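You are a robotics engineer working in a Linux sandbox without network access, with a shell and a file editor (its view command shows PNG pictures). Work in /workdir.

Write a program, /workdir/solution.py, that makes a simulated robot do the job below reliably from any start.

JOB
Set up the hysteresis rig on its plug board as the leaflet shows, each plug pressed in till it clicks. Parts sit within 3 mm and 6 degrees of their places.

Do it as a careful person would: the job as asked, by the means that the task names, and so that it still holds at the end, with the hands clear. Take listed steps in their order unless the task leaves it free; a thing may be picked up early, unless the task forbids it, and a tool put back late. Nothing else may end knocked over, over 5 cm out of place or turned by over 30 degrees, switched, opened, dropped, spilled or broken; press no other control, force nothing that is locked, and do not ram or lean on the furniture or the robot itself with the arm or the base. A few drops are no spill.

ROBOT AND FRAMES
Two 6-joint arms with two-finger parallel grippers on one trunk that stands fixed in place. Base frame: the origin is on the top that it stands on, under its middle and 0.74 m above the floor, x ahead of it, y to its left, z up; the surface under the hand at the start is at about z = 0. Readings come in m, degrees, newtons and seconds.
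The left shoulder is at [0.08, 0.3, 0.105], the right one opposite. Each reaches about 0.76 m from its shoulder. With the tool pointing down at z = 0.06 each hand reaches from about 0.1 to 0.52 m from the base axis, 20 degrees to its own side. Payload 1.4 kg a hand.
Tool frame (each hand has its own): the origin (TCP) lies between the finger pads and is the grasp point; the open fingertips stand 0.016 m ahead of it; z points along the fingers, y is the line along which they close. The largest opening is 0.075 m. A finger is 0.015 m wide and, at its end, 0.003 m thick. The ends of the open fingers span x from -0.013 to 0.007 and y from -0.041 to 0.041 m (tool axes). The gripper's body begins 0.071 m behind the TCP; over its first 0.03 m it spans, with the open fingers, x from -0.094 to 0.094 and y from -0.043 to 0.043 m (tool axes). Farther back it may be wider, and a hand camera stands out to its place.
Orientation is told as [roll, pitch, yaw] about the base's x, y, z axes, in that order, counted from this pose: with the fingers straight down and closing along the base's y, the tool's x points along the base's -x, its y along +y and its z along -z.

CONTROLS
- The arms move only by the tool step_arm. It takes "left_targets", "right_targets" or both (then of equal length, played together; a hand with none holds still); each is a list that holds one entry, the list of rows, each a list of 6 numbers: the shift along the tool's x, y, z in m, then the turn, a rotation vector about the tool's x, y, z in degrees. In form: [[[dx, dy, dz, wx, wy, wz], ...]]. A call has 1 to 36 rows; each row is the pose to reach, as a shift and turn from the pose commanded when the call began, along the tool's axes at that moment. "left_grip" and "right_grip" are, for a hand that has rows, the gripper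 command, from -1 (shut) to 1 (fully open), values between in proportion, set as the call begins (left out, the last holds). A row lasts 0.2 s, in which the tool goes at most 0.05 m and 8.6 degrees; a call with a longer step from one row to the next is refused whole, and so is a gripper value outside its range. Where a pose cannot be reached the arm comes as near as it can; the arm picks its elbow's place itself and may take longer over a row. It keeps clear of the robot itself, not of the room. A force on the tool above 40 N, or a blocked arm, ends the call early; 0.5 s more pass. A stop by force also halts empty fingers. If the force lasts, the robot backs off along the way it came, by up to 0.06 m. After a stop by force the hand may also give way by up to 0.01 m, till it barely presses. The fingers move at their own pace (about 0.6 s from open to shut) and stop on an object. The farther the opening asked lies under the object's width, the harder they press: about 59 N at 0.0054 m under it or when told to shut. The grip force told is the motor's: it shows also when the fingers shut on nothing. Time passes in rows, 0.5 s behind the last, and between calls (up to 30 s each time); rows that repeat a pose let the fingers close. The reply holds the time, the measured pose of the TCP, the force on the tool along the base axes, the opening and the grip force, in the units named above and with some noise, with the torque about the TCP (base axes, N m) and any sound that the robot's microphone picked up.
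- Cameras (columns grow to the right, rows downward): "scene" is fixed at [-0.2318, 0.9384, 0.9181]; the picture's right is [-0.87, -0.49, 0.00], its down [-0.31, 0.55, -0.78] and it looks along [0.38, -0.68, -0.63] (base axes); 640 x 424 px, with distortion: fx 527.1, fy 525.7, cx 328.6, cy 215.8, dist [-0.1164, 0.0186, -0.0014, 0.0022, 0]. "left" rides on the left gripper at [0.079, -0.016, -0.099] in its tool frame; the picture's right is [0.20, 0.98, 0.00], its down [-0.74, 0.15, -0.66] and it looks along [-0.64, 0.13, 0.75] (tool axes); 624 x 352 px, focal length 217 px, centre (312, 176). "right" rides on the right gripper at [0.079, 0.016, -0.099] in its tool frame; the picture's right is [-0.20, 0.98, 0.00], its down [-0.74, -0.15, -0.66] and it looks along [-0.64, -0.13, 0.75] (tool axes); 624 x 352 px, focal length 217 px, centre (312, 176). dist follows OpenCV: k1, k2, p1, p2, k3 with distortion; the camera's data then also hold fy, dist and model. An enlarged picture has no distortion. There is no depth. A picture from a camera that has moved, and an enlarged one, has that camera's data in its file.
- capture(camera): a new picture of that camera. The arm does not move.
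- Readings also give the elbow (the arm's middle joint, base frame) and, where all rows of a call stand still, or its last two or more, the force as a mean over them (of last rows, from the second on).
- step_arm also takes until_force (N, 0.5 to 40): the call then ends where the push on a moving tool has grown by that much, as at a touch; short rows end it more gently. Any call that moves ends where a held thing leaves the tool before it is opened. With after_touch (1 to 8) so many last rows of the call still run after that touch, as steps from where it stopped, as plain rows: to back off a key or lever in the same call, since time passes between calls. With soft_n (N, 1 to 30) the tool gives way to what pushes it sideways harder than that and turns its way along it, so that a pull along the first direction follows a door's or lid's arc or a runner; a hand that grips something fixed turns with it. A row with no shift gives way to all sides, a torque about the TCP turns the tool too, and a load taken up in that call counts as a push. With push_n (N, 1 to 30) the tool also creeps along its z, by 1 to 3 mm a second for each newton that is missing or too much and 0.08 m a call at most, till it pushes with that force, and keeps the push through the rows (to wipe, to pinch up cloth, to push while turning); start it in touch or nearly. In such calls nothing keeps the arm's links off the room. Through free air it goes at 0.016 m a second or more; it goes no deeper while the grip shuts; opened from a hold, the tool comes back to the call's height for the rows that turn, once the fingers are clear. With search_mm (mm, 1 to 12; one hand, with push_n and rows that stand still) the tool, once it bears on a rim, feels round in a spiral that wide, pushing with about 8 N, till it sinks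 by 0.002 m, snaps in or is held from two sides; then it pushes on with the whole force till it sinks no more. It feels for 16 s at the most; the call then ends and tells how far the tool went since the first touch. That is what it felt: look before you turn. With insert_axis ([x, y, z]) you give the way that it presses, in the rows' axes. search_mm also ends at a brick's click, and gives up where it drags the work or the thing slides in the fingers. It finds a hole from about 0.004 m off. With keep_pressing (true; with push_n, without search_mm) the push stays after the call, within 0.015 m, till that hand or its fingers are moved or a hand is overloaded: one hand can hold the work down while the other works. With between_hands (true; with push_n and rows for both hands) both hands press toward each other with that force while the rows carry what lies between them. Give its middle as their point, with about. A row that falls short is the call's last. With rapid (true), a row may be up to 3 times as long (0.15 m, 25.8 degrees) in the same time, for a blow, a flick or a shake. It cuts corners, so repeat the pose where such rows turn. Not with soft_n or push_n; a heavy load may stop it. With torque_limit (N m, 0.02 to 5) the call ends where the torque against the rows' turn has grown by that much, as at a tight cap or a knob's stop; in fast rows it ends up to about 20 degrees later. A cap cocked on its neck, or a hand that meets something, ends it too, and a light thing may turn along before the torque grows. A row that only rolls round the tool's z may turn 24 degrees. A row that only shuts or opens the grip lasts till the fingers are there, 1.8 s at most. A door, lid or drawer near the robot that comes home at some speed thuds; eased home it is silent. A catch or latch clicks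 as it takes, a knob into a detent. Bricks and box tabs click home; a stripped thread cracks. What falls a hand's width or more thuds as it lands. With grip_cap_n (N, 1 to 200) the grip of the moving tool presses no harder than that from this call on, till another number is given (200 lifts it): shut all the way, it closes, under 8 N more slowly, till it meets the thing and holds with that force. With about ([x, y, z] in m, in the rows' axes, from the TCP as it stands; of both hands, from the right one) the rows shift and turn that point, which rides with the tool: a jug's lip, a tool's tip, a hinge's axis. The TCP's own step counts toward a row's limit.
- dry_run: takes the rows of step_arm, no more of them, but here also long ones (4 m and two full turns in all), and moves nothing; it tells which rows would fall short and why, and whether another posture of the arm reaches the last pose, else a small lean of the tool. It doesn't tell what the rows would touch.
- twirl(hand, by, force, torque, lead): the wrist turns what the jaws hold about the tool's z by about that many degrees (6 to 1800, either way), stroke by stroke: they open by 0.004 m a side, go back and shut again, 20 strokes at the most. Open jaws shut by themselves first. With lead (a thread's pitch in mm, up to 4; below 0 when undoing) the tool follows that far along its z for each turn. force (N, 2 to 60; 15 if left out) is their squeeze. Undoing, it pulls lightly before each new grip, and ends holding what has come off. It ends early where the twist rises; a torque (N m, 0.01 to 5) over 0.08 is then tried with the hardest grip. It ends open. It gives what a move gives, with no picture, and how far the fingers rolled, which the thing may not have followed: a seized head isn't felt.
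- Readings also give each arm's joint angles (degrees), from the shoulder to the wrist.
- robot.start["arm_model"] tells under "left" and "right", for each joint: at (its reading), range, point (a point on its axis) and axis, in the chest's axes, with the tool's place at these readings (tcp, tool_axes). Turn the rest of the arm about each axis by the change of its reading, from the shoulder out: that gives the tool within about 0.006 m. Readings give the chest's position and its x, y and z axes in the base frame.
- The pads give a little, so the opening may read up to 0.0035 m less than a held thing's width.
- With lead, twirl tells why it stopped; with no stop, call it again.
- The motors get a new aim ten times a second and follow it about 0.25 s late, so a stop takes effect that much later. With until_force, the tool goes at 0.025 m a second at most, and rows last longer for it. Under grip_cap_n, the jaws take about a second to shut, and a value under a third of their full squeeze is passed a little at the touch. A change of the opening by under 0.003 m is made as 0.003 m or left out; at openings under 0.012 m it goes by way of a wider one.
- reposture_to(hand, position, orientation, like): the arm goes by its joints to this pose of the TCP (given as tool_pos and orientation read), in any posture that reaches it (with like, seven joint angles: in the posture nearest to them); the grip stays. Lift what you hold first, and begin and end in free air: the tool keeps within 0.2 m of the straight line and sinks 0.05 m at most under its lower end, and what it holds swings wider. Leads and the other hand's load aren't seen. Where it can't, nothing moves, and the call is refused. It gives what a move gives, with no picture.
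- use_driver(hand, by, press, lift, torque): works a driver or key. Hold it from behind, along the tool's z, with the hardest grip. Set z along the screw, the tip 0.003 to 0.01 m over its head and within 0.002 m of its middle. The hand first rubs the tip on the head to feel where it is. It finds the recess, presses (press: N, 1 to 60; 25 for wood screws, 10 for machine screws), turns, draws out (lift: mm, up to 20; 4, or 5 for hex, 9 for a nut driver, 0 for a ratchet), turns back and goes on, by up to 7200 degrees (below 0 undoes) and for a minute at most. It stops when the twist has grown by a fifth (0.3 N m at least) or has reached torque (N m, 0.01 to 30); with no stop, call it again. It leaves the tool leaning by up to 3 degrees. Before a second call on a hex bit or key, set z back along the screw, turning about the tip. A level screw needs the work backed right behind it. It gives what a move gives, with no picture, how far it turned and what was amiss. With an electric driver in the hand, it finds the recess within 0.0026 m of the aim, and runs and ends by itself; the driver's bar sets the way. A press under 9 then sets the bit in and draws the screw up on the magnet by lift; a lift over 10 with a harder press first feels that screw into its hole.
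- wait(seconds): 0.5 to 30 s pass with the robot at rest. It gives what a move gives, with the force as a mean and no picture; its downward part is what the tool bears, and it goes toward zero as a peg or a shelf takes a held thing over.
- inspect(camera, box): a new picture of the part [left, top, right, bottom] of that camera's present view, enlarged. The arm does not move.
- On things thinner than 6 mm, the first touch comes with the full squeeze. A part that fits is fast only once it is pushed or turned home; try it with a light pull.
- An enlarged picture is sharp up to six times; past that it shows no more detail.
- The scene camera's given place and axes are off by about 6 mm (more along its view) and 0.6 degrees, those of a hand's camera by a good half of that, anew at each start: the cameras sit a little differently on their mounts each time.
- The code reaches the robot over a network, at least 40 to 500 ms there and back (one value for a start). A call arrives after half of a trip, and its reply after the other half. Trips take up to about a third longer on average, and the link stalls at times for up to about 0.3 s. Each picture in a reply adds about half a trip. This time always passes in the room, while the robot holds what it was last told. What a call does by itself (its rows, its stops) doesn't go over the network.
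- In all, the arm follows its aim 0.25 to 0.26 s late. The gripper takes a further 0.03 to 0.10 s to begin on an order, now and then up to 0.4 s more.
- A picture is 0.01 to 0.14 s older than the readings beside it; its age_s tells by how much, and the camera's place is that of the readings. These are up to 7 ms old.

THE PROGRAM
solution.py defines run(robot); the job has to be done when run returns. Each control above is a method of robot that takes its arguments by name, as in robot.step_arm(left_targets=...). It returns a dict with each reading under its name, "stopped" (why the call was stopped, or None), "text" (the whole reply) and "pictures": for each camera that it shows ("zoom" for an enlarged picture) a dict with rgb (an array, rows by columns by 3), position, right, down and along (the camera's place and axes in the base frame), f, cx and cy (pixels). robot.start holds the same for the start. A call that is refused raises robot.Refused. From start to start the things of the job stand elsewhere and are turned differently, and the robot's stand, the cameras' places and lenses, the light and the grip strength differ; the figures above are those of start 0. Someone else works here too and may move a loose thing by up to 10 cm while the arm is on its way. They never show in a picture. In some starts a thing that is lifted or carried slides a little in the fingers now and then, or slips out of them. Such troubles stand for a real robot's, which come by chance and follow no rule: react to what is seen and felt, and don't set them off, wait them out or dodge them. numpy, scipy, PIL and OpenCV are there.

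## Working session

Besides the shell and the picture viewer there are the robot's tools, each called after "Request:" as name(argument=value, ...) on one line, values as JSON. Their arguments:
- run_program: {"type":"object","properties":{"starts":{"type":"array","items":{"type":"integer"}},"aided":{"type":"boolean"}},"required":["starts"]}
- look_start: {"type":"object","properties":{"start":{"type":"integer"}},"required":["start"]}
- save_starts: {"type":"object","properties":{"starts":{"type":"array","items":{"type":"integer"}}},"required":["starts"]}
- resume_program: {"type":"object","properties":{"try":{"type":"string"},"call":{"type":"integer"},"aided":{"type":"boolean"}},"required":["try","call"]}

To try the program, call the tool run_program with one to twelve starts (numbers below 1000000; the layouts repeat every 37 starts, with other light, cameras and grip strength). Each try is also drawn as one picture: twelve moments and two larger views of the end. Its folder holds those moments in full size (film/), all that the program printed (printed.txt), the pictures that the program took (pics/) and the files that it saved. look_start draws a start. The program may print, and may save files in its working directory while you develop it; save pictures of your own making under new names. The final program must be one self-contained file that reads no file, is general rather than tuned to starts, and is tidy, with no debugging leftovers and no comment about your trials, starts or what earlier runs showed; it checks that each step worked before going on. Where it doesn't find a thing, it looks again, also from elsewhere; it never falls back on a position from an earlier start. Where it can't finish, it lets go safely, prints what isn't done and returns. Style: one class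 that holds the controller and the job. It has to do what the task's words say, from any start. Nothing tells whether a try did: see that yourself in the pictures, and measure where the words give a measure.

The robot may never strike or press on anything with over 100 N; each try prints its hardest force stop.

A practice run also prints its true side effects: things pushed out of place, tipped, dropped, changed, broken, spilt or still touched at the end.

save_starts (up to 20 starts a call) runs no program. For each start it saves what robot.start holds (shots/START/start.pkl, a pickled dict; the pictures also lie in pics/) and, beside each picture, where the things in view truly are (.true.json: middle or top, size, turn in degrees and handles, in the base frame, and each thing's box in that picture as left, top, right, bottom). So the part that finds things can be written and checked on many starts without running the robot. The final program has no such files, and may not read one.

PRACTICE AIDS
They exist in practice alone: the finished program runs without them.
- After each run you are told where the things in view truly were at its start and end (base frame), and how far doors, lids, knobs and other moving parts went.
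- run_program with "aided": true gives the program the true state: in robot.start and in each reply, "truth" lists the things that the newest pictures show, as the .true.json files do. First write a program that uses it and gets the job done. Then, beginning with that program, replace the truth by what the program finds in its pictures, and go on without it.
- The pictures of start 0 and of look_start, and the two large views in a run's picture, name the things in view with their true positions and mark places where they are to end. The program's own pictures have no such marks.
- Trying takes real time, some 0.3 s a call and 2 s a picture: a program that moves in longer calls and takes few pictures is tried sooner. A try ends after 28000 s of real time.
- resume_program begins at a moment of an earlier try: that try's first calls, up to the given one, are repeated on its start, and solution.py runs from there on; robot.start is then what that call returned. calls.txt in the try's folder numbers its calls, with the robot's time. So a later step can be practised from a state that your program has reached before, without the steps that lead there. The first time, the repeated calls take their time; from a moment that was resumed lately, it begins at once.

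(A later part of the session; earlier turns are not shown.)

```bash
cd /workdir && ls && ls src dev runs && wc -l src/*
```

```text
data
dev
old
pics
runs
shots
solution.py
src
start0
viz
dev:
b1.py
b2.py
b3.py
b4.py
b5.py
base.py
build.sh
dbg.py
e1.py
ed.py
fake.py
fitarm.py
kin.py
l1.py
lib.py
mkstate.py
mont.py
p1.py
p2.py
p3.py
pnp.py
r1.py
rect.py
rl.py
show.py
t1.py
t10.py
t11.py
t12.py
t13.py
t14.py
t15.py
t16.py
t17.py
t18.py
t19.py
t2.py
t20.py
t21.py
t22.py
t23.py
t3.py
t4.py
t5.py
t6.py
t7.py
t8.py
t9.py
tr.sh
v1.py
v2.py
v3.py
v4.py
v5.py
v6.py
v7.py
v8.py
v9.py
x1.py
x2.py
x3.py
x4.py
x5.py
x6.py

runs:
002_start1
003_start1
004_start11
005_start11
006_start11
007_start11
008_start3
010_start0
010_start1
010_start10
010_start13
010_start15
010_start18
010_start2
010_start3
010_start4
010_start9
011_start1
012_start1
013_start1
014_start1
014_start2
015_start1
015_start2
016_start11
016_start12
016_start14
016_start3
016_start5
016_start6
016_start7
016_start8
017_start1
017_start2
017_start5
017_start6

src:
a_geom.py
b_shapes.py
c_vision.py
d_calib.py
e_find.py
f_plan.py
g_rig.py
  142 src/a_geom.py
  206 src/b_shapes.py
  228 src/c_vision.py
   61 src/d_calib.py
  269 src/e_find.py
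  218 src/f_plan.py
  693 src/g_rig.py
 1817 total
```

```bash
cd /workdir && cat src/g_rig.py | sed -n 1,420p
```

```text
# ---------------------------------------------------------------- the robot at work

# Joint angles of the right arm; the left arm mirrors them.
PARK = (-40, -15, 105, 80, 0, 0)
SURVEY = [(-35, -9, 93, 80, -17, 7), (-7, -16, 95, 77, 14, 78), (2, 13, 80, 74, 36, 99), (42, -8, 102, 79, 20, 107),
          (52, -13, 100, 77, -5, -32), (30, -31, 128, 25, 44, -93), (49, 1, 86, 79, 11, -87), (-37, 5, 88, 82, -45, -83),
          (0, 8, 107, 80, -39, -34)]
MIRROR = {"right": np.ones(6), "left": np.array([-1, 1, 1, 1, -1, -1])}
PLAY = np.array([0.6, 0, 0, 0.5, 1, 1.2])
WIDEST, LOOKING = 0.075, 0.019
BLOCKED = 3.3 * MM  # A lag beyond what the joints' friction makes.
CORE_SEAT = shift(0, CRADLE_Y * MM, BOARD_TOP * MM)
# The leaflet's steps: the parts of each and their places on the board.
STEPS = [[(kind, shift(x * MM, y * MM, BOARD_TOP * MM)) for kind in kinds for x, y in SOCKETS[kind]]
         for kinds in (("link",), ("white", "yellow", "orange", "green"))]
STEPS += [[("core", CORE_SEAT)], *([(kind, CORE_SEAT @ shift(x * MM, 0, 0.04))] for kind, x in COILS.items()),
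          [("yoke", CORE_SEAT @ shift(z=0.07))]]
NAMES = {"link": "link plug", "white": "fuse plug", "yellow": "yellow resistor plug", "orange": "orange resistor plug",
         "green": "capacitor plug", "core": "ferrite core", "red": "red coil", "blue": "blue coil", "yoke": "ferrite yoke"}
MOST_TROUBLES, MOST_TRANSFERS = 14, 70


class HysteresisRig:
    """The controller of both arms and the job. Whatever goes wrong raises RuntimeError and leads to a new survey."""

    def __init__(self, robot):
        self.robot, self.rng = robot, np.random.default_rng(0)
        self.read, self.joints, self.width = {}, {}, {}
        self.note(robot.start)
        self.aim, self.aim_known = dict(self.read), dict.fromkeys(HANDS, True)
        self.lens = {hand: robot.start["pictures"][hand] for hand in HANDS}
        self.mounts = {hand: inverse(self.read[hand]) @ self.camera_pose(self.lens[hand]) for hand in HANDS}
        self.errors = np.zeros(ERROR_COUNT)
        self.arms = {hand: arm_errors(self.errors, hand) for hand in HANDS}
        self.cast, self.slabs, self.parts, self.cloth = {}, {}, [], np.zeros(MAP_SIZE, np.float32)
        self.steps = [[Record(kind=kind, pose=pose, part=None) for kind, pose in step] for step in STEPS]
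        self.held, self.way_out, self.stations, self.shunned, self.clicked = None, {}, [], [], False

    # ------------------------------------------------------------ moving

    def note(self, reply):
        self.reply = reply
        for hand in HANDS:
            pose = shift(*reply[hand + "_tool_pos"])
            pose[:3, :3] = Rotation.from_euler("xyz", reply[hand + "_orientation"], degrees=True).as_matrix() @ DOWN[:3, :3]
            self.read[hand], self.joints[hand], self.width[hand] = pose, backward(hand, pose), reply[hand + "_grip_width"]

    def tool(self, hand):
        return true_tool(self.arms[hand], self.joints[hand])

    def lag(self, hand):
        """How far the tool is above the pose that it was sent to: it grows as the tool presses on something."""
        return self.read[hand][2, 3] - self.aim[hand][2, 3]

    def play(self, hand, rows, touching=False, **options):
        """Sends the arm through rows of joint angles and keeps track of the pose that it was last sent to."""
        if joint_room(np.array(rows)).min() < -1:
            raise RuntimeError("a pose is out of reach")
        poses = forward(hand, np.array(rows))
        for first in range(0, len(poses), 36):
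            steps = [twist_of(inverse(self.aim[hand]) @ pose) / (1, 1, 1, DEG, DEG, DEG) for pose in poses[first:first + 36]]
            self.note(self.robot.step_arm(**{hand + "_targets": [np.array(steps).tolist()]}, **options))
            self.aim[hand] = poses[first:first + 36][-1]
            self.clicked |= "snap" in self.reply["text"]
            self.trace_move(hand, len(steps), touching, options)  #D
            if self.reply["stopped"]:
                self.aim[hand], self.aim_known[hand] = self.read[hand], False
                raise RuntimeError(f"the arm was stopped: {self.reply['stopped']}")
        if not touching:
            miss, known = twist_of(inverse(self.aim[hand]) @ self.read[hand]), self.aim_known[hand]
            self.aim_known[hand] = not known or np.linalg.norm(miss[:3]) < 7 * MM
            if not self.aim_known[hand]:
                raise RuntimeError("the arm fell short")
            self.aim[hand] = self.aim[hand] @ pose_of(miss * (0.25 if known else 1))

    def follow(self, hand, waypoints, pace=0.04, **options):
        """Moves through joint waypoints, slowly at both ends."""
        waypoints = [backward(hand, self.aim[hand]), *waypoints]
        if not np.isfinite(waypoints).all():
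            raise RuntimeError("a pose is out of reach")
        dense = np.concatenate([np.linspace(a, b, 25) for a, b in zip(waypoints, waypoints[1:])])
        poses = forward(hand, dense)
        way = np.r_[0, np.cumsum([max(distance, angle * 0.005) + 1e-7 for distance, angle in map(apart, poses, poses[1:])])]
        speed = np.minimum(min(pace, 0.038), 0.008 + 0.5 * np.minimum(way, way[-1] - way))
        clock = np.r_[0, np.cumsum(np.diff(way) / np.maximum(speed[1:], speed[:-1]))]
        ticks = np.linspace(0, clock[-1], int(clock[-1]) + 2)[1:]
        rows = np.stack([np.interp(ticks, clock, column) for column in dense.T], 1)
        self.play(hand, [*rows, rows[-1]], **options)

    def line(self, hand, tool, pace=0.02, **options):
        """Moves the tool straight to a pose."""
        start = true_tool(self.arms[hand], backward(hand, self.aim[hand]))
        twist = twist_of(inverse(start) @ tool)
        self.follow(hand, joints_for(self.arms[hand], np.array([start @ pose_of(twist * k / 4) for k in (1, 2, 3, 4)])), pace, **options)

    def ease_to(self, hand, tool):
        """Comes down to a pose with every joint turning one way, so that its play always lies on the same side."""
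        joints, above = joints_for(self.arms[hand], np.array([tool, shift(z=6 * MM) @ tool]))
        start = above + np.where(above - joints > -0.1, PLAY, -PLAY)
        self.play(hand, [start, start, (start + joints) / 2, joints, joints])

    def set_fingers(self, hand, opening, touching=True):
        self.play(hand, [backward(hand, self.aim[hand])], touching, **self.grip(hand, opening))

    @staticmethod
    def grip(hand, opening):
        return {hand + "_grip": float(np.clip(2 * opening / WIDEST - 1, -1, 1))}

    def heights(self, without=None, more=()):
        """The height map of everything that is known to stand on the table."""
        slabs = {name: pose for name, pose in self.slabs.items() if name != "leaflet"}
        leaflet = leaflet_solids(self.slabs["leaflet"]) if "leaflet" in self.slabs else []
        return height_map([*FIXTURES, *leaflet, *solids_of(slabs, self.standing(without)), *more])

    def standing(self, without=None):
        return [part for part in self.parts if part is not without and not (self.held and part is self.held.part)]

    def holds(self, hand):
        return self.held is not None and self.held.hand == hand

    def tool_points(self, hand, opening):
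        """Points on the gripper and on what it holds."""
        if self.holds(hand):
            return np.r_[gripper_points(hand, self.width[hand]), carry(inverse(self.held.grasp), SHAPES[self.held.part.kind].outline)]
        return gripper_points(hand, opening)

    def travel(self, hand, joints, opening=LOOKING):
        """Goes round or over everything to these joint angles; the other arm is parked first."""
        other = OTHER[hand]
        if not np.allclose(joints, PARK * MIRROR[hand]):
            self.park(other)
        heights = self.heights(more=arm_solids(self.arms[other], self.joints[other], self.width[other]))
        near_map, points = widened(heights, MM) - 2 * MM, self.tool_points(hand, opening)
        for margin, cloth in ((0.02, self.cloth), (0.008, 0.5 * self.cloth)):
            path = route(near_map, widened(np.maximum(heights, cloth), margin), self.arms[hand], self.joints[hand], joints, points, self.rng)
            if path:
                return self.follow(hand, path, 2 * margin, **({} if self.holds(hand) else self.grip(hand, opening)))
        raise RuntimeError("there is no free way")

    def park(self, hand):
        if abs(self.joints[hand] - PARK * MIRROR[hand]).max() > 4:
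            self.travel(hand, PARK * MIRROR[hand])

    def leave(self, hand):
        """Takes the hand out of a tight place by the way that was kept free for it."""
        if hand in self.way_out:
            self.line(hand, self.way_out.pop(hand))

    # ------------------------------------------------------------ looking

    @staticmethod
    def camera_pose(picture):
        u, _, v = np.linalg.svd(np.c_[picture["right"], picture["down"], picture["along"]])
        pose = shift(*picture["position"])
        pose[:3, :3] = u @ v
        return pose

    def mount(self, hand):
        return self.mounts[hand] @ self.arms[hand].mount

    def picture(self, hand, box=None):
        """A view from the hand's camera, enlarged to the box if one is given."""
        reply = self.robot.inspect(camera=hand, box=box) if box else self.robot.capture(camera=hand)
        picture = reply["pictures"]["zoom" if box else hand]
        self.read[hand] = self.camera_pose(picture) @ inverse(self.mounts[hand])
        self.joints[hand] = backward(hand, self.read[hand])
        view = Record(hand=hand, joints=self.joints[hand], rgb=picture["rgb"], f=picture["f"], whole=not box,
                      centre=np.array([picture["cx"], picture["cy"]]) - 0.5, carried=gripper_solids(self.width[hand]),
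                      image=cv2.GaussianBlur(picture["rgb"], (0, 0), 0.6), blurred=cv2.GaussianBlur(picture["rgb"], (0, 0), 1.8))
        self.set_pose(view)
        self.trace_view(view)  #D
        return view

    def set_pose(self, view):
        tool = true_tool(self.arms[view.hand], view.joints)
        view.pose, view.obstacles = tool @ self.mount(view.hand), placed(view.carried, tool)

    def prepare(self, view, margin):
        """Labels the view's colours, leaving out the hand."""
        view.labels = labelled(view.rgb, self.cast[view.hand])
        paint(view, view.obstacles, margin)
        return view

    def look(self, hand, point, size):
        """An enlarged view that takes in so many metres round the point."""
        lens = self.lens[hand]
        whole = np.array(lens["rgb"].shape[1::-1])
        x, y, z = carry(inverse(self.tool(hand) @ self.mount(hand)), point[None])[0]
        extent = whole * np.clip(size * lens["f"] / z / whole[1], 1 / 6, 1)
        corner = np.clip(np.array([x, y]) / z * lens["f"] + (lens["cx"], lens["cy"]) - extent / 2, 0, whole - extent)
        return self.prepare(self.picture(hand, np.r_[corner, corner + extent].round().astype(int).tolist()), MM)

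    def with_load(self, view):
        """The view with what the hand holds counted as a part of the hand."""
        if self.holds(view.hand):
            view.carried = view.carried + placed(SHAPES[self.held.part.kind].solids, inverse(self.held.grasp))
            self.set_pose(view)
        return view

    def look_around(self, point, count, size=0.14):
        """Near views of a point from different sides."""
        far_map, solids = widened(np.maximum(self.heights(), self.cloth), 0.025), solids_of(self.slabs, self.standing())
        choices = {hand: viewpoints(far_map, self.arms[hand], self.mount(hand), point, solids, self.tool_points(hand, LOOKING), self.rng)
                   for hand in HANDS}
        hand = max(HANDS, key=lambda hand: len(choices[hand][0]))
        joints, eyes = choices[hand]
        views = []
        for index in spread_out(eyes, min(count, len(eyes))) if len(eyes) else ():
            self.travel(hand, joints[index])
            views.append(self.prepare(self.with_load(self.look(hand, point, size)), 3 * MM))
        return views

    def survey(self):
        """Looks over the whole table with both hands, and learns from it where everything is, the hands included."""
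        views = []
        for hand in HANDS:
            self.park(hand)
        for hand in HANDS:
            width, height = self.lens[hand]["rgb"].shape[1::-1]
            poses, heights = SURVEY * MIRROR[hand], widened(self.heights(), 0.012)
            for joints in poses[arm_is_clear(heights, self.arms[hand], poses, self.tool_points(hand, LOOKING))]:
                self.travel(hand, joints)
                boxes = [0, 0, width // 2, height // 2], [width // 2, 0, width, height // 2], None
                views += [self.with_load(self.picture(hand, box)) for box in boxes]
            if hand not in self.cast:
                self.cast[hand] = colour_cast([view for view in views if view.hand == hand])
        self.locate_slabs([self.prepare(view, 3 * MM) for view in views])
        self.locate_parts(views)

    def locate_slabs(self, views):
        """Finds the board, the block, the tray and the leaflet, and the arms' errors from how they show."""
        wholes = [view for view in views if view.whole]

        def sightings(name, pose, reaches, prior):
            result = []
            for group in (views[first:first + 3] for first in range(0, len(views), 3)):
                found = fit(group if reaches[0] < 10 else group[2:], SHAPES[name], pose, prior, reaches)
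                if found.count > 50 and found.score > 0.4:
                    information = loosened(found.information * found.score ** 4, stiffness(0.6, 0.12)) + np.eye(6)
                    result.append(Record(hand=group[0].hand, name=name, joints=group[0].joints, seen=inverse(group[0].pose) @ found.pose,
                                         root=np.linalg.cholesky(information).T, weight=(found.score - 0.4) * found.count))
            return result

        def learn(slabs, seen):
            if len(seen) < 3:
                raise RuntimeError("the plug board does not show")
            self.errors, slabs, _ = calibrate(self.errors, slabs, seen, self.mounts)
            self.arms = {hand: arm_errors(self.errors, hand) for hand in HANDS}
            for view in views:
                self.set_pose(view)
            return slabs

        def guesses(name, planes, yaws, count):
            found = slab_guesses(wholes, name, planes, yaws)
            if len(found) < count:
                raise RuntimeError(f"the {name} does not show")
            return found[:count]

        board, = guesses("board", [shift(z=BOARD_TOP * MM)], range(0, 180, 6), 1)
        trials = [(pose, sightings("board", pose, (25, 15, 8, 4, 2, 1), stiffness(20, 4))) for pose in (board, board @ turn(2, 180))]
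        board, seen = max(trials, key=lambda trial: sum(sighting.weight for sighting in trial[1]))
        slabs = learn({"board": board}, seen)
        slabs = learn(slabs, sightings("board", slabs["board"], (12, 7, 4, 2, 1), stiffness(10, 2)))
        woods = sorted(guesses("block", [shift(z=0.014)], range(0, 180, 4), 2), key=lambda pose: pose[1, 3])
        slabs.update(block=shift(z=0.006) @ woods[0], tray=shift(z=0.006) @ woods[1])
        for reaches, prior in (((12, 7, 4, 2, 1), stiffness(8, 1.5)), ((5, 3, 2, 1), stiffness(4, 0.7))):
            slabs = learn(slabs, sum((sightings(name, pose, reaches, prior) for name, pose in slabs.items()), []))
        leaning = [shift(x=x) @ turn(2, -90) @ turn(0, 60) @ shift(y=0.1525) for x in np.arange(0.38, 0.6, 0.015)]
        slabs["leaflet"] = fit(wholes, SHAPES["leaflet"], *guesses("leaflet", leaning, [0], 1), stiffness(20, 2), (20, 12, 6, 3, 2)).pose
        for name, pose in slabs.items():
            self.move_slab(name, pose)

    def move_slab(self, name, pose):
        """Notes a slab's new place; what is seated in it goes along."""
        for part in self.parts:
            if part.on == name:
                part.pose = pose @ inverse(self.slabs[name]) @ part.pose
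        self.slabs[name] = pose

    def goals(self):
        return [goal for step in self.steps for goal in step]

    def locate_parts(self, views):
        """Finds the parts that are not yet in place, with nearer looks where one is doubtful or missing."""
        self.check_goals(views)
        known = [goal.part for goal in self.goals() if goal.part]
        former = [part for part in self.standing() if all(part is not other for other in known)]
        if self.held:
            self.held.part.pose = shift(z=1)
            known.append(self.held.part)
        for looks_left in (2, 1, 0):
            colours = colour_map(views, self.slabs, known)
            found = find_parts(views, colours, self.slabs, known, former, self.rng)
            for part in found:
                part.pose = part.pose if part.on else settled(part.kind, part.pose, self.slabs)
            self.parts = known + found
            self.cloth = cloth_heights(colours, solids_of(self.slabs, self.parts))
            self.trace_parts()  #D
            known = known + [part for part in found if part.merit > SURE]
            former = [part for part in found if part.merit <= SURE]
            points = [middle_of(part) for part in former]
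            for kind, count in PART_COUNTS.items():
                if sum(part.kind == kind for part in self.parts) < count:
                    points += spots(colours, kind, solids_of(self.slabs, self.parts))[:2]
            if not points or not looks_left:
                return
            for point in points[:4]:
                views = views + self.look_around(point, 3)

    def check_goals(self, views):
        """Takes back every goal whose part these views plainly do not show in its place."""
        for goal in self.goals():
            if goal.part:
                share, count = colour_share(views, SHAPES[goal.kind], goal.part.pose, solids_of(self.slabs, self.standing(goal.part)))
                self.trace("check", goal.kind, share=share, count=count)  #D
                if count > 12 and share < 0.3:
                    goal.part.on, goal.part = None, None

    def sight_slab(self, view, name):
        """Where this view shows the board or the block; its noted place follows by half."""
        others = {other: pose for other, pose in self.slabs.items() if other != name}
        obstacles = solids_of(others, self.standing()) + self.load_solids(view.hand)
        pose = self.slabs[name]
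        frame = shift(*self.tool(view.hand)[:2, 3], pose[2, 3])
        found = refit(view, SHAPES[name], pose, frame, (4, 4, 1.5), (0.5, 0.5, 1.2), obstacles, self.rng)
        self.trace_fit(view, name, pose, found, obstacles)  #D
        if found.score < 0.4 or found.count < 20:
            raise RuntimeError(f"the {name} is not where it was")
        step = twist_of(inverse(frame) @ found.pose @ inverse(pose) @ frame) * (0.5, 0.5, 0, 0, 0, 0.5)
        self.move_slab(name, frame @ pose_of(step) @ inverse(frame) @ pose)
        return found.pose

    def load_solids(self, hand):
        return placed(SHAPES[self.held.part.kind].solids, self.tool(hand) @ inverse(self.held.grasp)) if self.holds(hand) else []

    def sight(self, hand, part):
        """Where the hand, standing close before it, sees a part; how deep it lies follows from what bears it."""
        shape, level = SHAPES[part.kind], abs(part.pose[2, :3]).max() > 0.9999
        view = self.look(hand, middle_of(part), 0.12 if part.on or part.kind not in SOCKETS else 0.09)
        change, spread = np.eye(4), ((2.5, 2.5, 0.6), (0.3, 0.3, 4)) if level else ((2.5, 2.5, 1.5), (2, 2, 4))
        if part.on:
            change = self.sight_slab(view, part.on) @ inverse(self.slabs[part.on])
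            spread = (0.3, 0.3, 0.2 if part.on == "block" else 2), (0.3, 0.3, 1)
        obstacles = placed(solids_of(self.slabs, self.standing(part)), change)
        frame = change @ shift(*part.pose[:3, 3] if part.on else middle_of(part))
        found = refit(view, shape, change @ part.pose, frame, *spread, obstacles, self.rng)
        self.trace_fit(view, part.kind, change @ part.pose, found, obstacles)  #D
        if found.score < 0.35 or colour_share([view], shape, found.pose, obstacles)[0] < 0.25:
            raise RuntimeError(f"the {NAMES[part.kind]} is not where it was")
        part.pose = settled(part.kind, found.pose, self.slabs) if level and not part.on else inverse(change) @ found.pose
        return found.pose

    def sight_held(self, view):
        """Measures how the part lies in the fingers; its distance from the camera is kept unless it has slid."""
        held, tool = self.held, self.tool(view.hand)
        shape, pose = SHAPES[held.part.kind], tool @ inverse(held.grasp)
        x, _, z = carry(inverse(held.grasp), shape.middle[None])[0] - self.mount(view.hand)[:3, 3]
        frame = tool @ turn(1, np.arctan2(x, z) / DEG)
        kept, slid = (refit(view, shape, pose, frame, *spread, [], self.rng)
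                      for spread in (((1, 0.5, 0.25), (0.4, 0.4, 0.4)), ((5, 0.5, 3), (0.5, 10, 0.5))))
        found = slid if slid.score > kept.score + 0.1 else kept
        self.trace_fit(view, held.part.kind, pose, found, [], f"held({slid.score - kept.score:.2f})")  #D
        if found.score < 0.42 or colour_share([view], shape, found.pose, [])[0] < 0.25:
            raise RuntimeError(f"the {NAMES[held.part.kind]} does not show in the fingers")
        held.grasp = inverse(found.pose) @ tool

    def look_at_held(self):
        hand, shape = self.held.hand, SHAPES[self.held.part.kind]
        self.sight_held(self.look(hand, carry(self.tool(hand) @ inverse(self.held.grasp), shape.middle[None])[0], 0.05 + 2 * shape.half.max()))

    # ------------------------------------------------------------ planning

    def places_for(self, part, goal, heights, count):
        """The goal in every way round, and so many places where the part could be set down on its way."""
        board = self.slabs["board"]
        turns = turn(2, np.arange(0, 360, 90 if part.kind in COILS else 180))
        places = [Record(pose=board @ goal.pose @ way, on="board", goal=goal, extra=0) for way in turns] if goal else []
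        if count and goal and part.kind in SOCKETS:
            places += [Record(pose=seat @ way, on=name, goal=None, extra=1 if name == "block" else 3)
                       for name, seat in plug_seats(self.slabs) for way in turns
                       if all(apart(seat, other.pose)[0] > 0.03 for other in self.standing(part))]
        if count:
            centre = self.tool(self.held.hand)[:3, 3] if self.held else middle_of(part)
            free = np.maximum(heights, widened(self.cloth, 0.02) * (widened(self.cloth, 0.02) > 0.021))
            rests = [pose for kind, pose in self.stations if kind == part.kind] + list(resting_places(part.kind, free, centre, count, self.rng))
            places += [Record(pose=pose, on=None, goal=None, extra=0.5) for pose in rests]
        return places

    def place_costs(self, maps, hand, kind, grasps, places, gap=FINGER_GAPS[1]):
        """The cost of each place with each grasp; sockets have to be in the camera's view, and failures are shunned."""
        poses, seated = np.array([place.pose for place in places]), np.array([place.on is not None for place in places])
        costs = handling_costs(maps, self.arms[hand], grasps, poses, np.where(seated, ENTRY[kind] + 0.018, 0.03), gap)
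        dip = camera_dip(poses, grasps)
        costs += np.where(seated[:, None], np.where(dip > 0.33, 5 * np.maximum(0.62 - dip, 0), np.inf), 2.5 * np.maximum(0.45 - dip, 0))
        for failed in (tool for own, tool in self.shunned if own == hand):
            for i in np.flatnonzero(np.linalg.norm(poses[:, :3, 3] - failed[:3, 3], axis=1) < 0.09):
                tools = inverse(failed) @ poses[i] @ grasps.tool
                costs[i] += 2 * (np.linalg.norm(tools[:, :3, 3], axis=1) < 0.02) * (np.trace(tools[:, :3, :3], axis1=1, axis2=2) > 2.85)
        return costs

    def maps(self, part):
        heights = self.heights(part)
        return heights, [widened(heights, MM)] + [widened(np.maximum(heights, self.cloth), margin) for margin in (3 * MM, 6 * MM)]

    def plan(self, part, goal, count):
        """The cheapest chain of transfers that takes a part to its goal: its cost and its first grasp."""
        heights, maps = self.maps(part)
        grasps, places = GRASPS[part.kind], self.places_for(part, goal, heights, count)
        costs = np.hstack([self.place_costs(maps, hand, part.kind, grasps, places) for hand in HANDS])
        arrived, holding = costs_to_go(costs, places)
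        plan = Record(part=part, goal=goal, places=places, arrived=arrived, maps=maps)
        if self.held:
            plan.cost = self.best_place(plan)[0]
            return plan
        roomy, tight = (np.hstack([self.place_costs(maps, hand, part.kind, grasps, [part], gap)[0] for hand in HANDS]) for gap in FINGER_GAPS[1:])
        totals = np.minimum(roomy, tight + 0.7) + holding
        hand, index = divmod(totals.argmin(), len(grasps.tool))
        plan.cost, plan.hand, plan.grasp, plan.width = totals.min(), HANDS[hand], grasps.tool[index], grasps.width[index]
        return plan
```

```bash
cd /workdir && cat src/g_rig.py | sed -n 420,700p; cat dev/dbg.py
```

```text
    def best_place(self, plan):
        """The cheapest of the plan's places for the part as it lies in the fingers, and its cost."""
        held = self.held
        grasp = Record(tool=held.grasp[None], width=np.array([held.width]), cost=np.zeros(1))
        roomy, tight = (self.place_costs([plan.maps[0] - sunk, *plan.maps[1:]], held.hand, held.part.kind, grasp, plan.places, gap)[:, 0]
                        for gap, sunk in zip(FINGER_GAPS[1:], (0, 1.5 * MM)))
        totals = np.minimum(roomy, tight + 0.7) + plan.arrived
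        return totals.min(), plan.places[totals.argmin()]

    def best_plan(self, goals):
        """A plan for one of these goals; those farthest from the plug block's arm come first."""
        for goal in sorted(goals, key=lambda goal: -np.linalg.norm((self.slabs["board"] @ goal.pose)[:3, 3] - arm_root("right"))):
            parts = [self.held.part] if self.held else [part for part in self.parts if all(part is not other.part for other in self.goals())]
            parts = [part for part in parts if part.kind == goal.kind]
            best = Record(cost=np.inf)
            for count, good_enough in ((0, 5), (400, 10), (1600, np.inf)):
                best = min([best] + [self.plan(part, goal, count) for part in parts], key=lambda plan: plan.cost)
                if best.cost < good_enough:
                    self.stations = [(goal.kind, place.pose) for place, cost in zip(best.places, best.arrived) if not place.on and cost < best.cost][-200:]
                    return best
        raise RuntimeError("no way to bring the " + " or the ".join(sorted({NAMES[goal.kind] for goal in goals})))

    def finger_gap(self, heights, hand, tool, width):
        """The widest gap beside a part that the fingers have room for."""
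        return next((gap for gap in FINGER_GAPS if headroom(heights, carry(tool, gripper_points(hand, width + 2 * gap))) > 0), FINGER_GAPS[-1])

    # ------------------------------------------------------------ handling

    def pick(self, plan):
        """Takes the part up; returns False if it lies so differently that a new plan is needed."""
        hand, part, grasp = plan.hand, plan.part, plan.grasp
        planned = part.pose @ grasp
        gap = self.finger_gap(plan.maps[1], hand, planned, plan.width)
        gap = max(gap, min(self.finger_gap(plan.maps[0], hand, planned, plan.width), FINGER_GAPS[1]))
        self.trace("pick", part.kind, hand=hand, cost=plan.cost, tool=planned, width=plan.width, gap=gap, on=part.on)  #D
        self.shunned.append((hand, planned))
        self.travel(hand, joints_for(self.arms[hand], planned @ shift(z=-BACK_OFF)), plan.width + 2 * gap)
        tool = self.sight(hand, part) @ grasp
        distance, angle = apart(planned, tool)
        if distance > 8 * MM or angle > 12:
            self.shunned.pop()
            return False
        self.way_out[hand] = tool @ shift(z=-BACK_OFF)
        self.line(hand, tool @ shift(z=-0.026))
        tool = self.sight(hand, part) @ grasp
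        self.line(hand, tool @ shift(z=-0.022))
        self.line(hand, tool, 0.008, touching=True)
        if np.linalg.norm(self.read[hand][:3, 3] - self.aim[hand][:3, 3]) > 3.5 * MM:
            raise RuntimeError(f"the fingers do not get round the {NAMES[part.kind]}")
        self.set_fingers(hand, 0)
        if abs(self.width[hand] + MM - plan.width) > 3.5 * MM:
            self.set_fingers(hand, min(plan.width, self.width[hand] + 0.02) + 2 * gap)
            raise RuntimeError(f"the fingers do not shut squarely on the {NAMES[part.kind]}")
        self.held = Record(hand=hand, part=part, grasp=grasp, width=plan.width, origin=part.pose, troubles=0)
        self.way_out[hand] = shift(z=ENTRY[part.kind] + 0.018 if part.on else 0.03) @ tool
        offset = twist_of(inverse(grasp) @ inverse(self.sight(hand, part)) @ self.tool(hand))
        self.held.grasp, part.on = grasp @ pose_of(offset * (1, 1, 1, 0, 1, 0)), None
        self.leave(hand)
        self.look_at_held()
        self.shunned.pop()
        return True

    def bring(self, pose, pace=0.02, **options):
        """Moves the held part straight to a pose."""
        self.line(self.held.hand, pose @ self.held.grasp, pace, **options)

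    def release(self, pose, heights):
        """Lets the part go where it is and draws the hand back."""
        held = self.held
        tool = pose @ held.grasp
        self.set_fingers(held.hand, held.width + 2 * self.finger_gap(heights, held.hand, self.tool(held.hand), held.width))
        self.held, self.way_out[held.hand] = None, tool @ shift(z=-BACK_OFF)
        self.leave(held.hand)

    def set_down(self, place, heights):
        """Sets the held part down on flat ground."""
        hand, part, pose = self.held.hand, self.held.part, place.pose
        self.travel(hand, joints_for(self.arms[hand], shift(z=0.03) @ pose @ self.held.grasp))
        self.look_at_held()
        self.way_out[hand] = shift(z=0.03) @ pose @ self.held.grasp
        self.bring(shift(z=6 * MM) @ pose)
        for depth in (1.5 * MM, 3.5 * MM):
            self.bring(shift(z=-depth) @ pose, 0.004, touching=True)
            if self.lag(hand) > MM:
                break
        if self.lag(hand) > 6.5 * MM:
            raise RuntimeError(f"something is in the way of the {NAMES[part.kind]}")
        pose = shift(z=self.lag(hand) - depth) @ pose
        self.bring(pose, touching=True)
        part.pose = place.pose
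        self.release(pose, heights)

    def sight_target(self, place, seat):
        """Where the hand sees the held part's seat; the part is measured in the same view."""
        hand, kind = self.held.hand, self.held.part.kind
        point = (self.slabs[place.on] @ seat @ shift(z=ENTRY[kind] / 2))[:3, 3]
        view = self.look(hand, point, 0.11 if kind in SOCKETS else 0.16)
        self.sight_held(view)
        slab = self.sight_slab(view, place.on)
        if kind in SOCKETS or kind == "core":
            return slab @ seat
        core = next(part for part in self.parts if part.kind == "core")
        change = slab @ inverse(self.slabs["board"])
        obstacles = placed(solids_of(self.slabs, self.standing(core)), change) + self.load_solids(hand)
        found = refit(view, SHAPES["core"], slab @ CORE_SEAT, slab @ CORE_SEAT, (0.6, 0.6, 0.2), (0.5, 0.15, 0.6), obstacles, self.rng)
        self.trace_fit(view, "core", slab @ CORE_SEAT, found, obstacles)  #D
        return (found.pose @ inverse(CORE_SEAT) if found.score > 0.4 else slab) @ seat

    def line_up(self, place, seat):
        """Hovers with the part just over its seat till two looks agree; returns the seat as the hand sees it."""
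        hand, hover = self.held.hand, shift(z=ENTRY[self.held.part.kind] + 4 * MM)
        target = self.sight_target(place, seat)
        for _ in range(4):
            before = target @ self.held.grasp
            self.ease_to(hand, target @ hover @ self.held.grasp)
            target = self.sight_target(place, seat)
            distance, angle = apart(before, target @ self.held.grasp)
            self.trace("line up", distance=distance / MM, angle=angle)  #D
            if distance < 1.2 * MM and angle < 1.5:
                break
        self.ease_to(hand, target @ hover @ self.held.grasp)
        return target

    def feel_in(self, target):
        """Lowers the part into its seat, circling where it is held up; returns where it went in, or None."""
        hand, kind = self.held.hand, self.held.part.kind
        first, last = max(ENTRY[kind] - 8 * MM, 0), 6 * MM if kind in SOCKETS else 0
        for height in np.linspace(first, last, 1 + int(np.ceil((first - last) / 0.011 - 0.01))):
            self.bring(target @ shift(z=height), 0.005, touching=True)
            self.trace("feel", height=height / MM, lag=self.lag(hand) / MM)  #D
            for radius in (2.5 * MM, 4.5 * MM):
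                if self.lag(hand) > BLOCKED:
                    ring = [shift(radius * np.cos(a), radius * np.sin(a), height + 0.4 * self.lag(hand)) @ turn(2, 2 * np.sin(2 * a + 1))
                            for a in np.arange(11) * np.pi / 5] + [shift(z=height)] * 2
                    self.play(hand, joints_for(self.arms[hand], target @ np.array(ring) @ self.held.grasp), touching=True)
                    self.trace("ring", height=height / MM, lag=self.lag(hand) / MM)  #D
            if self.lag(hand) > BLOCKED:
                return None
            target = shift(*0.6 * (self.read[hand] - self.aim[hand])[:2, 3]) @ target
        return target

    def learn_from_rim(self, place, seat):
        """A part that rests on its seat's rim is at a known height, which tells how far it is from the camera."""
        held, target = self.held, self.sight_target(place, seat)
        tool = self.tool(held.hand)
        pose = tool @ inverse(held.grasp)
        ray = unit(pose[:3, 3] - (tool @ self.mount(held.hand))[:3, 3])
        error = ENTRY[held.part.kind] - (inverse(target) @ pose)[2, 3]
        self.trace("rim", error=error / MM, off=twist_of(inverse(target) @ pose) / (MM, MM, MM, DEG, DEG, DEG))  #D
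        if abs(error) < 4 * MM:
            held.grasp = inverse(shift(*0.8 * error / ray[2] * ray) @ pose) @ tool

    def press(self, target):
        """Presses a plug home, harder and harder, till it clicks."""
        hand = self.held.hand
        for depth in (4, 9, 13, 17, 20, 23, 26):
            if self.clicked or self.reply[hand + "_force"][2] > 33:
                break
            self.bring(target @ shift(z=-depth * MM), 0.003, touching=True)
        self.trace("press", depth=depth, clicked=self.clicked, force=self.reply[hand + "_force"], lag=self.lag(hand) / MM)  #D

    def insert(self, place, heights):
        """Puts the held part into a socket, into the cradle or onto the core."""
        hand, part = self.held.hand, self.held.part
        seat, above = inverse(self.slabs[place.on]) @ place.pose, shift(z=ENTRY[part.kind] + 0.018)
        self.shunned.append((hand, place.pose @ self.held.grasp))
        self.travel(hand, joints_for(self.arms[hand], place.pose @ above @ self.held.grasp))
        self.way_out[hand], self.clicked = place.pose @ above @ self.held.grasp, False
        for _ in range(4):
            hovering = self.line_up(place, seat)
            target = self.feel_in(hovering)
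            if target is not None:
                break
            self.learn_from_rim(place, seat)
            self.bring(hovering @ above @ shift(z=-8 * MM))
        else:
            raise RuntimeError(f"the {NAMES[part.kind]} does not go in")
        if part.kind not in SOCKETS or place.on == "block":
            self.bring(target @ shift(z=-1.5 * MM), 0.003, touching=True)
        elif place.goal:
            self.press(target)
            self.bring(target, 0.008, touching=True)
        part.pose, part.on = self.slabs[place.on] @ seat, place.on
        self.release(target, heights)
        self.sight(hand, part)
        miss = inverse(self.slabs[place.on] @ seat) @ part.pose
        distance, angle = apart(np.eye(4), miss)
        self.trace("placed", part.kind, on=place.on, goal=place.goal is not None, clicked=self.clicked, miss=twist_of(miss) / (MM, MM, MM, DEG, DEG, DEG))  #D
        if place.goal and (self.clicked or (miss[2, 3] < 0.8 * MM if part.kind in SOCKETS else distance < 2.5 * MM and angle < 5)):
            place.goal.part = part
        if place.goal is None or place.goal.part:
            self.shunned.pop()

    def transfer(self, goals):
        """Brings a part to one of these goals, or one station nearer to it."""
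        if self.held and (self.held.troubles > 1 or all(goal.kind != self.held.part.kind for goal in goals)):
            self.put_away()
            raise RuntimeError("a part had to be put aside")
        plan = self.best_plan(goals)
        if not self.held and not self.pick(plan):
            return
        cost, place = self.best_place(plan)
        if cost > plan.cost:
            plan = self.best_plan([plan.goal])
            cost, place = self.best_place(plan)
        self.trace("place", plan.part.kind, cost=cost, on=place.on, goal=place.goal is not None, pose=place.pose, tool=place.pose @ self.held.grasp)  #D
        (self.insert if place.on else self.set_down)(place, plan.maps[1])

    def put_away(self):
        """Sets the held part down on free ground by feel, however it lies in the fingers."""
        hand, part = self.held.hand, self.held.part
        heights, maps = self.maps(part)
        places = self.places_for(part, None, heights, 1500)
        cost, place = self.best_place(Record(places=places, arrived=np.zeros(len(places)), maps=maps))
        pose = place.pose if cost < np.inf else self.held.origin
        self.travel(hand, joints_for(self.arms[hand], shift(z=0.03) @ pose @ self.held.grasp))
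        for height in np.arange(0.021, -0.01, -0.003):
            self.bring(shift(z=height) @ pose, touching=True)
            if self.lag(hand) > 2 * MM:
                break
        part.pose = pose
        self.release(shift(z=height + self.lag(hand)) @ pose, maps[0])

    # ------------------------------------------------------------ the job

    def recover(self):
        """Gets both hands out of where they are, and notes whether the part is still held."""
        if self.held:
            self.held.troubles += 1
            self.set_fingers(self.held.hand, 0)
            if self.width[self.held.hand] < 0.006:
                self.parts = self.standing()
                self.held = None
        for hand in HANDS:
            self.leave(hand)

    def work(self):
        troubles, surveyed = 0, False
        for _ in range(MOST_TRANSFERS):
            try:
                if not surveyed:
                    self.recover()
                    self.survey()
                    surveyed = True
                step = next((step for step in self.steps if not all(goal.part for goal in step)), None)
                if step:
                    self.transfer([goal for goal in step if not goal.part])
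                    continue
                self.check_goals(self.look_around((self.slabs["board"] @ shift(z=0.05))[:3, 3], 3, 0.3))
                if all(goal.part for goal in self.goals()):
                    break
                raise RuntimeError("a part has left its place")
            except (RuntimeError, self.robot.Refused) as trouble:
                print("Looking again:", trouble)
                self.trace("TROUBLE", str(trouble))  #D
                troubles, surveyed = troubles + 1, False
                if troubles >= MOST_TROUBLES:
                    break
        self.finish()

    def finish(self):
        """Lets go of what is held, takes the hands clear and tells what is not done."""
        for action in (self.recover, lambda: self.held and self.put_away(), *(lambda hand=hand: self.park(hand) for hand in HANDS)):
            try:
                action()
            except (RuntimeError, self.robot.Refused) as trouble:
                print("While taking the hands clear:", trouble)
        undone = [NAMES[goal.kind] for goal in self.goals() if not goal.part]
        print("Not in place: " + ", ".join(undone) if undone else "The hysteresis rig is set up.")


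def run(robot):
    HysteresisRig(robot).work()


import pickle, time, traceback
np.set_printoptions(suppress=True, linewidth=200, precision=1)
def dd(A, B): return np.r_[(B[:3,3]-A[:3,3])*1000, Rotation.from_matrix(B[:3,:3]@A[:3,:3].T).as_rotvec()/DEG]
def fmt(v):
    if isinstance(v, np.ndarray) and v.shape == (4, 4): return f"{(v[:3,3]*1000).round().astype(int)} z{v[:3,2]} x{v[:3,0]}"
    if isinstance(v, (float, np.floating)): return f"{v:.3g}"
    if isinstance(v, list): return str(np.array(v))
    return str(v)
class Debug(HysteresisRig):
    def __init__(self, robot):
        self.out = open('trace.txt', 'w'); self.views = []; self.states = []
        HysteresisRig.__init__(self, robot); self.steps = self.steps[FIRST_STEP:]
    def trace(self, *tags, **values):
        print(f"{self.reply['time']:.0f}", *tags, *(f"{k}={fmt(v)}" for k, v in values.items()), file=self.out, flush=True)
        if tags[0] in ('pick', 'place', 'TROUBLE'): self.snapshot(tags[0])
        if tags[0] == 'TROUBLE' and (STOP_AT and sum(s['tag'] == 'TROUBLE' for s in self.states) >= STOP_AT): raise KeyboardInterrupt
    def snapshot(self, tag):
        self.states.append(dict(tag=tag, time=self.reply['time'], views=len(self.views), errors=self.errors, slabs=dict(self.slabs), mounts=self.mounts, cast=self.cast, joints=dict(self.joints), width=dict(self.width),
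            parts=[dict(kind=p.kind, pose=p.pose, on=p.on, merit=p.merit, goal=next((i for i, g in enumerate(self.goals()) if g.part is p), None), held=bool(self.held and self.held.part is p)) for p in self.parts],
            held=self.held and {k: v for k, v in vars(self.held).items() if k != 'part'}, cloth=cv2.imencode('.png', (self.cloth*1000).astype('u1'))[1], shunned=list(self.shunned)))
    def trace_move(self, hand, rows, touching, options):
        r = self.reply; extra = ' | '.join(l for l in r['text'].split('\n') if l and not l.startswith(('left_', 'right_', 'chest', 'time', 'left joints', 'right joints')))
        self.trace('  move', hand[0], rows, 'T'*touching, dd(self.aim[hand], self.read[hand]), 'F', np.array(r[hand+'_force']), f"w{self.width[hand]*1000:.1f}", r['stopped'] or '', extra[:200])
    def trace_view(self, view):
        view.index = len(self.views)
        self.views.append(dict(hand=view.hand, joints=view.joints, f=view.f, centre=view.centre, pose=view.pose, whole=view.whole, width=self.width[view.hand], tool=self.tool(view.hand), fits=[], time=self.reply['time'], state=len(self.states)))
    def trace_fit(self, view, kind, pose, found, obstacles, tag=''):
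        self.views[view.index]['fits'].append(dict(kind=kind, before=pose, pose=found.pose, score=found.score, tag=tag, obstacles=[s.corners.astype('f4') for s in obstacles]))
        m = shift(*SHAPES[kind].middle) if kind in NAMES else inverse(pose) @ shift(*self.tool(view.hand)[:2, 3], pose[2, 3])
        self.trace(' fit', view.index, tag, kind, f"{found.score:.2f} n{found.count:.0f} c{colour_share([view], SHAPES[kind], found.pose, obstacles)[0]:.2f}", dd(pose @ m, found.pose @ m))
    def trace_parts(self):
        self.trace('parts', *(f"{p.kind}{'^'*bool(p.on)}:{p.merit:.2f}{(middle_of(p)*1000).round().astype(int)}" for p in self.parts)); self.snapshot('parts')
STOP_AT = 4
FIRST_STEP = 0
def run(robot):
    rig = Debug(robot)
    try: rig.work()
    except KeyboardInterrupt: print('stopped for debugging')
    except Exception: traceback.print_exc(limit=-4); print(traceback.format_exc(), file=rig.out)
    finally:
        rig.snapshot('end'); rig.out.close(); pickle.dump(dict(views=rig.views, states=rig.states), open('log.pkl', 'wb'))
        print('done', sum(bool(g.part) for g in rig.goals()), 'cpu', round(time.process_time()))
```

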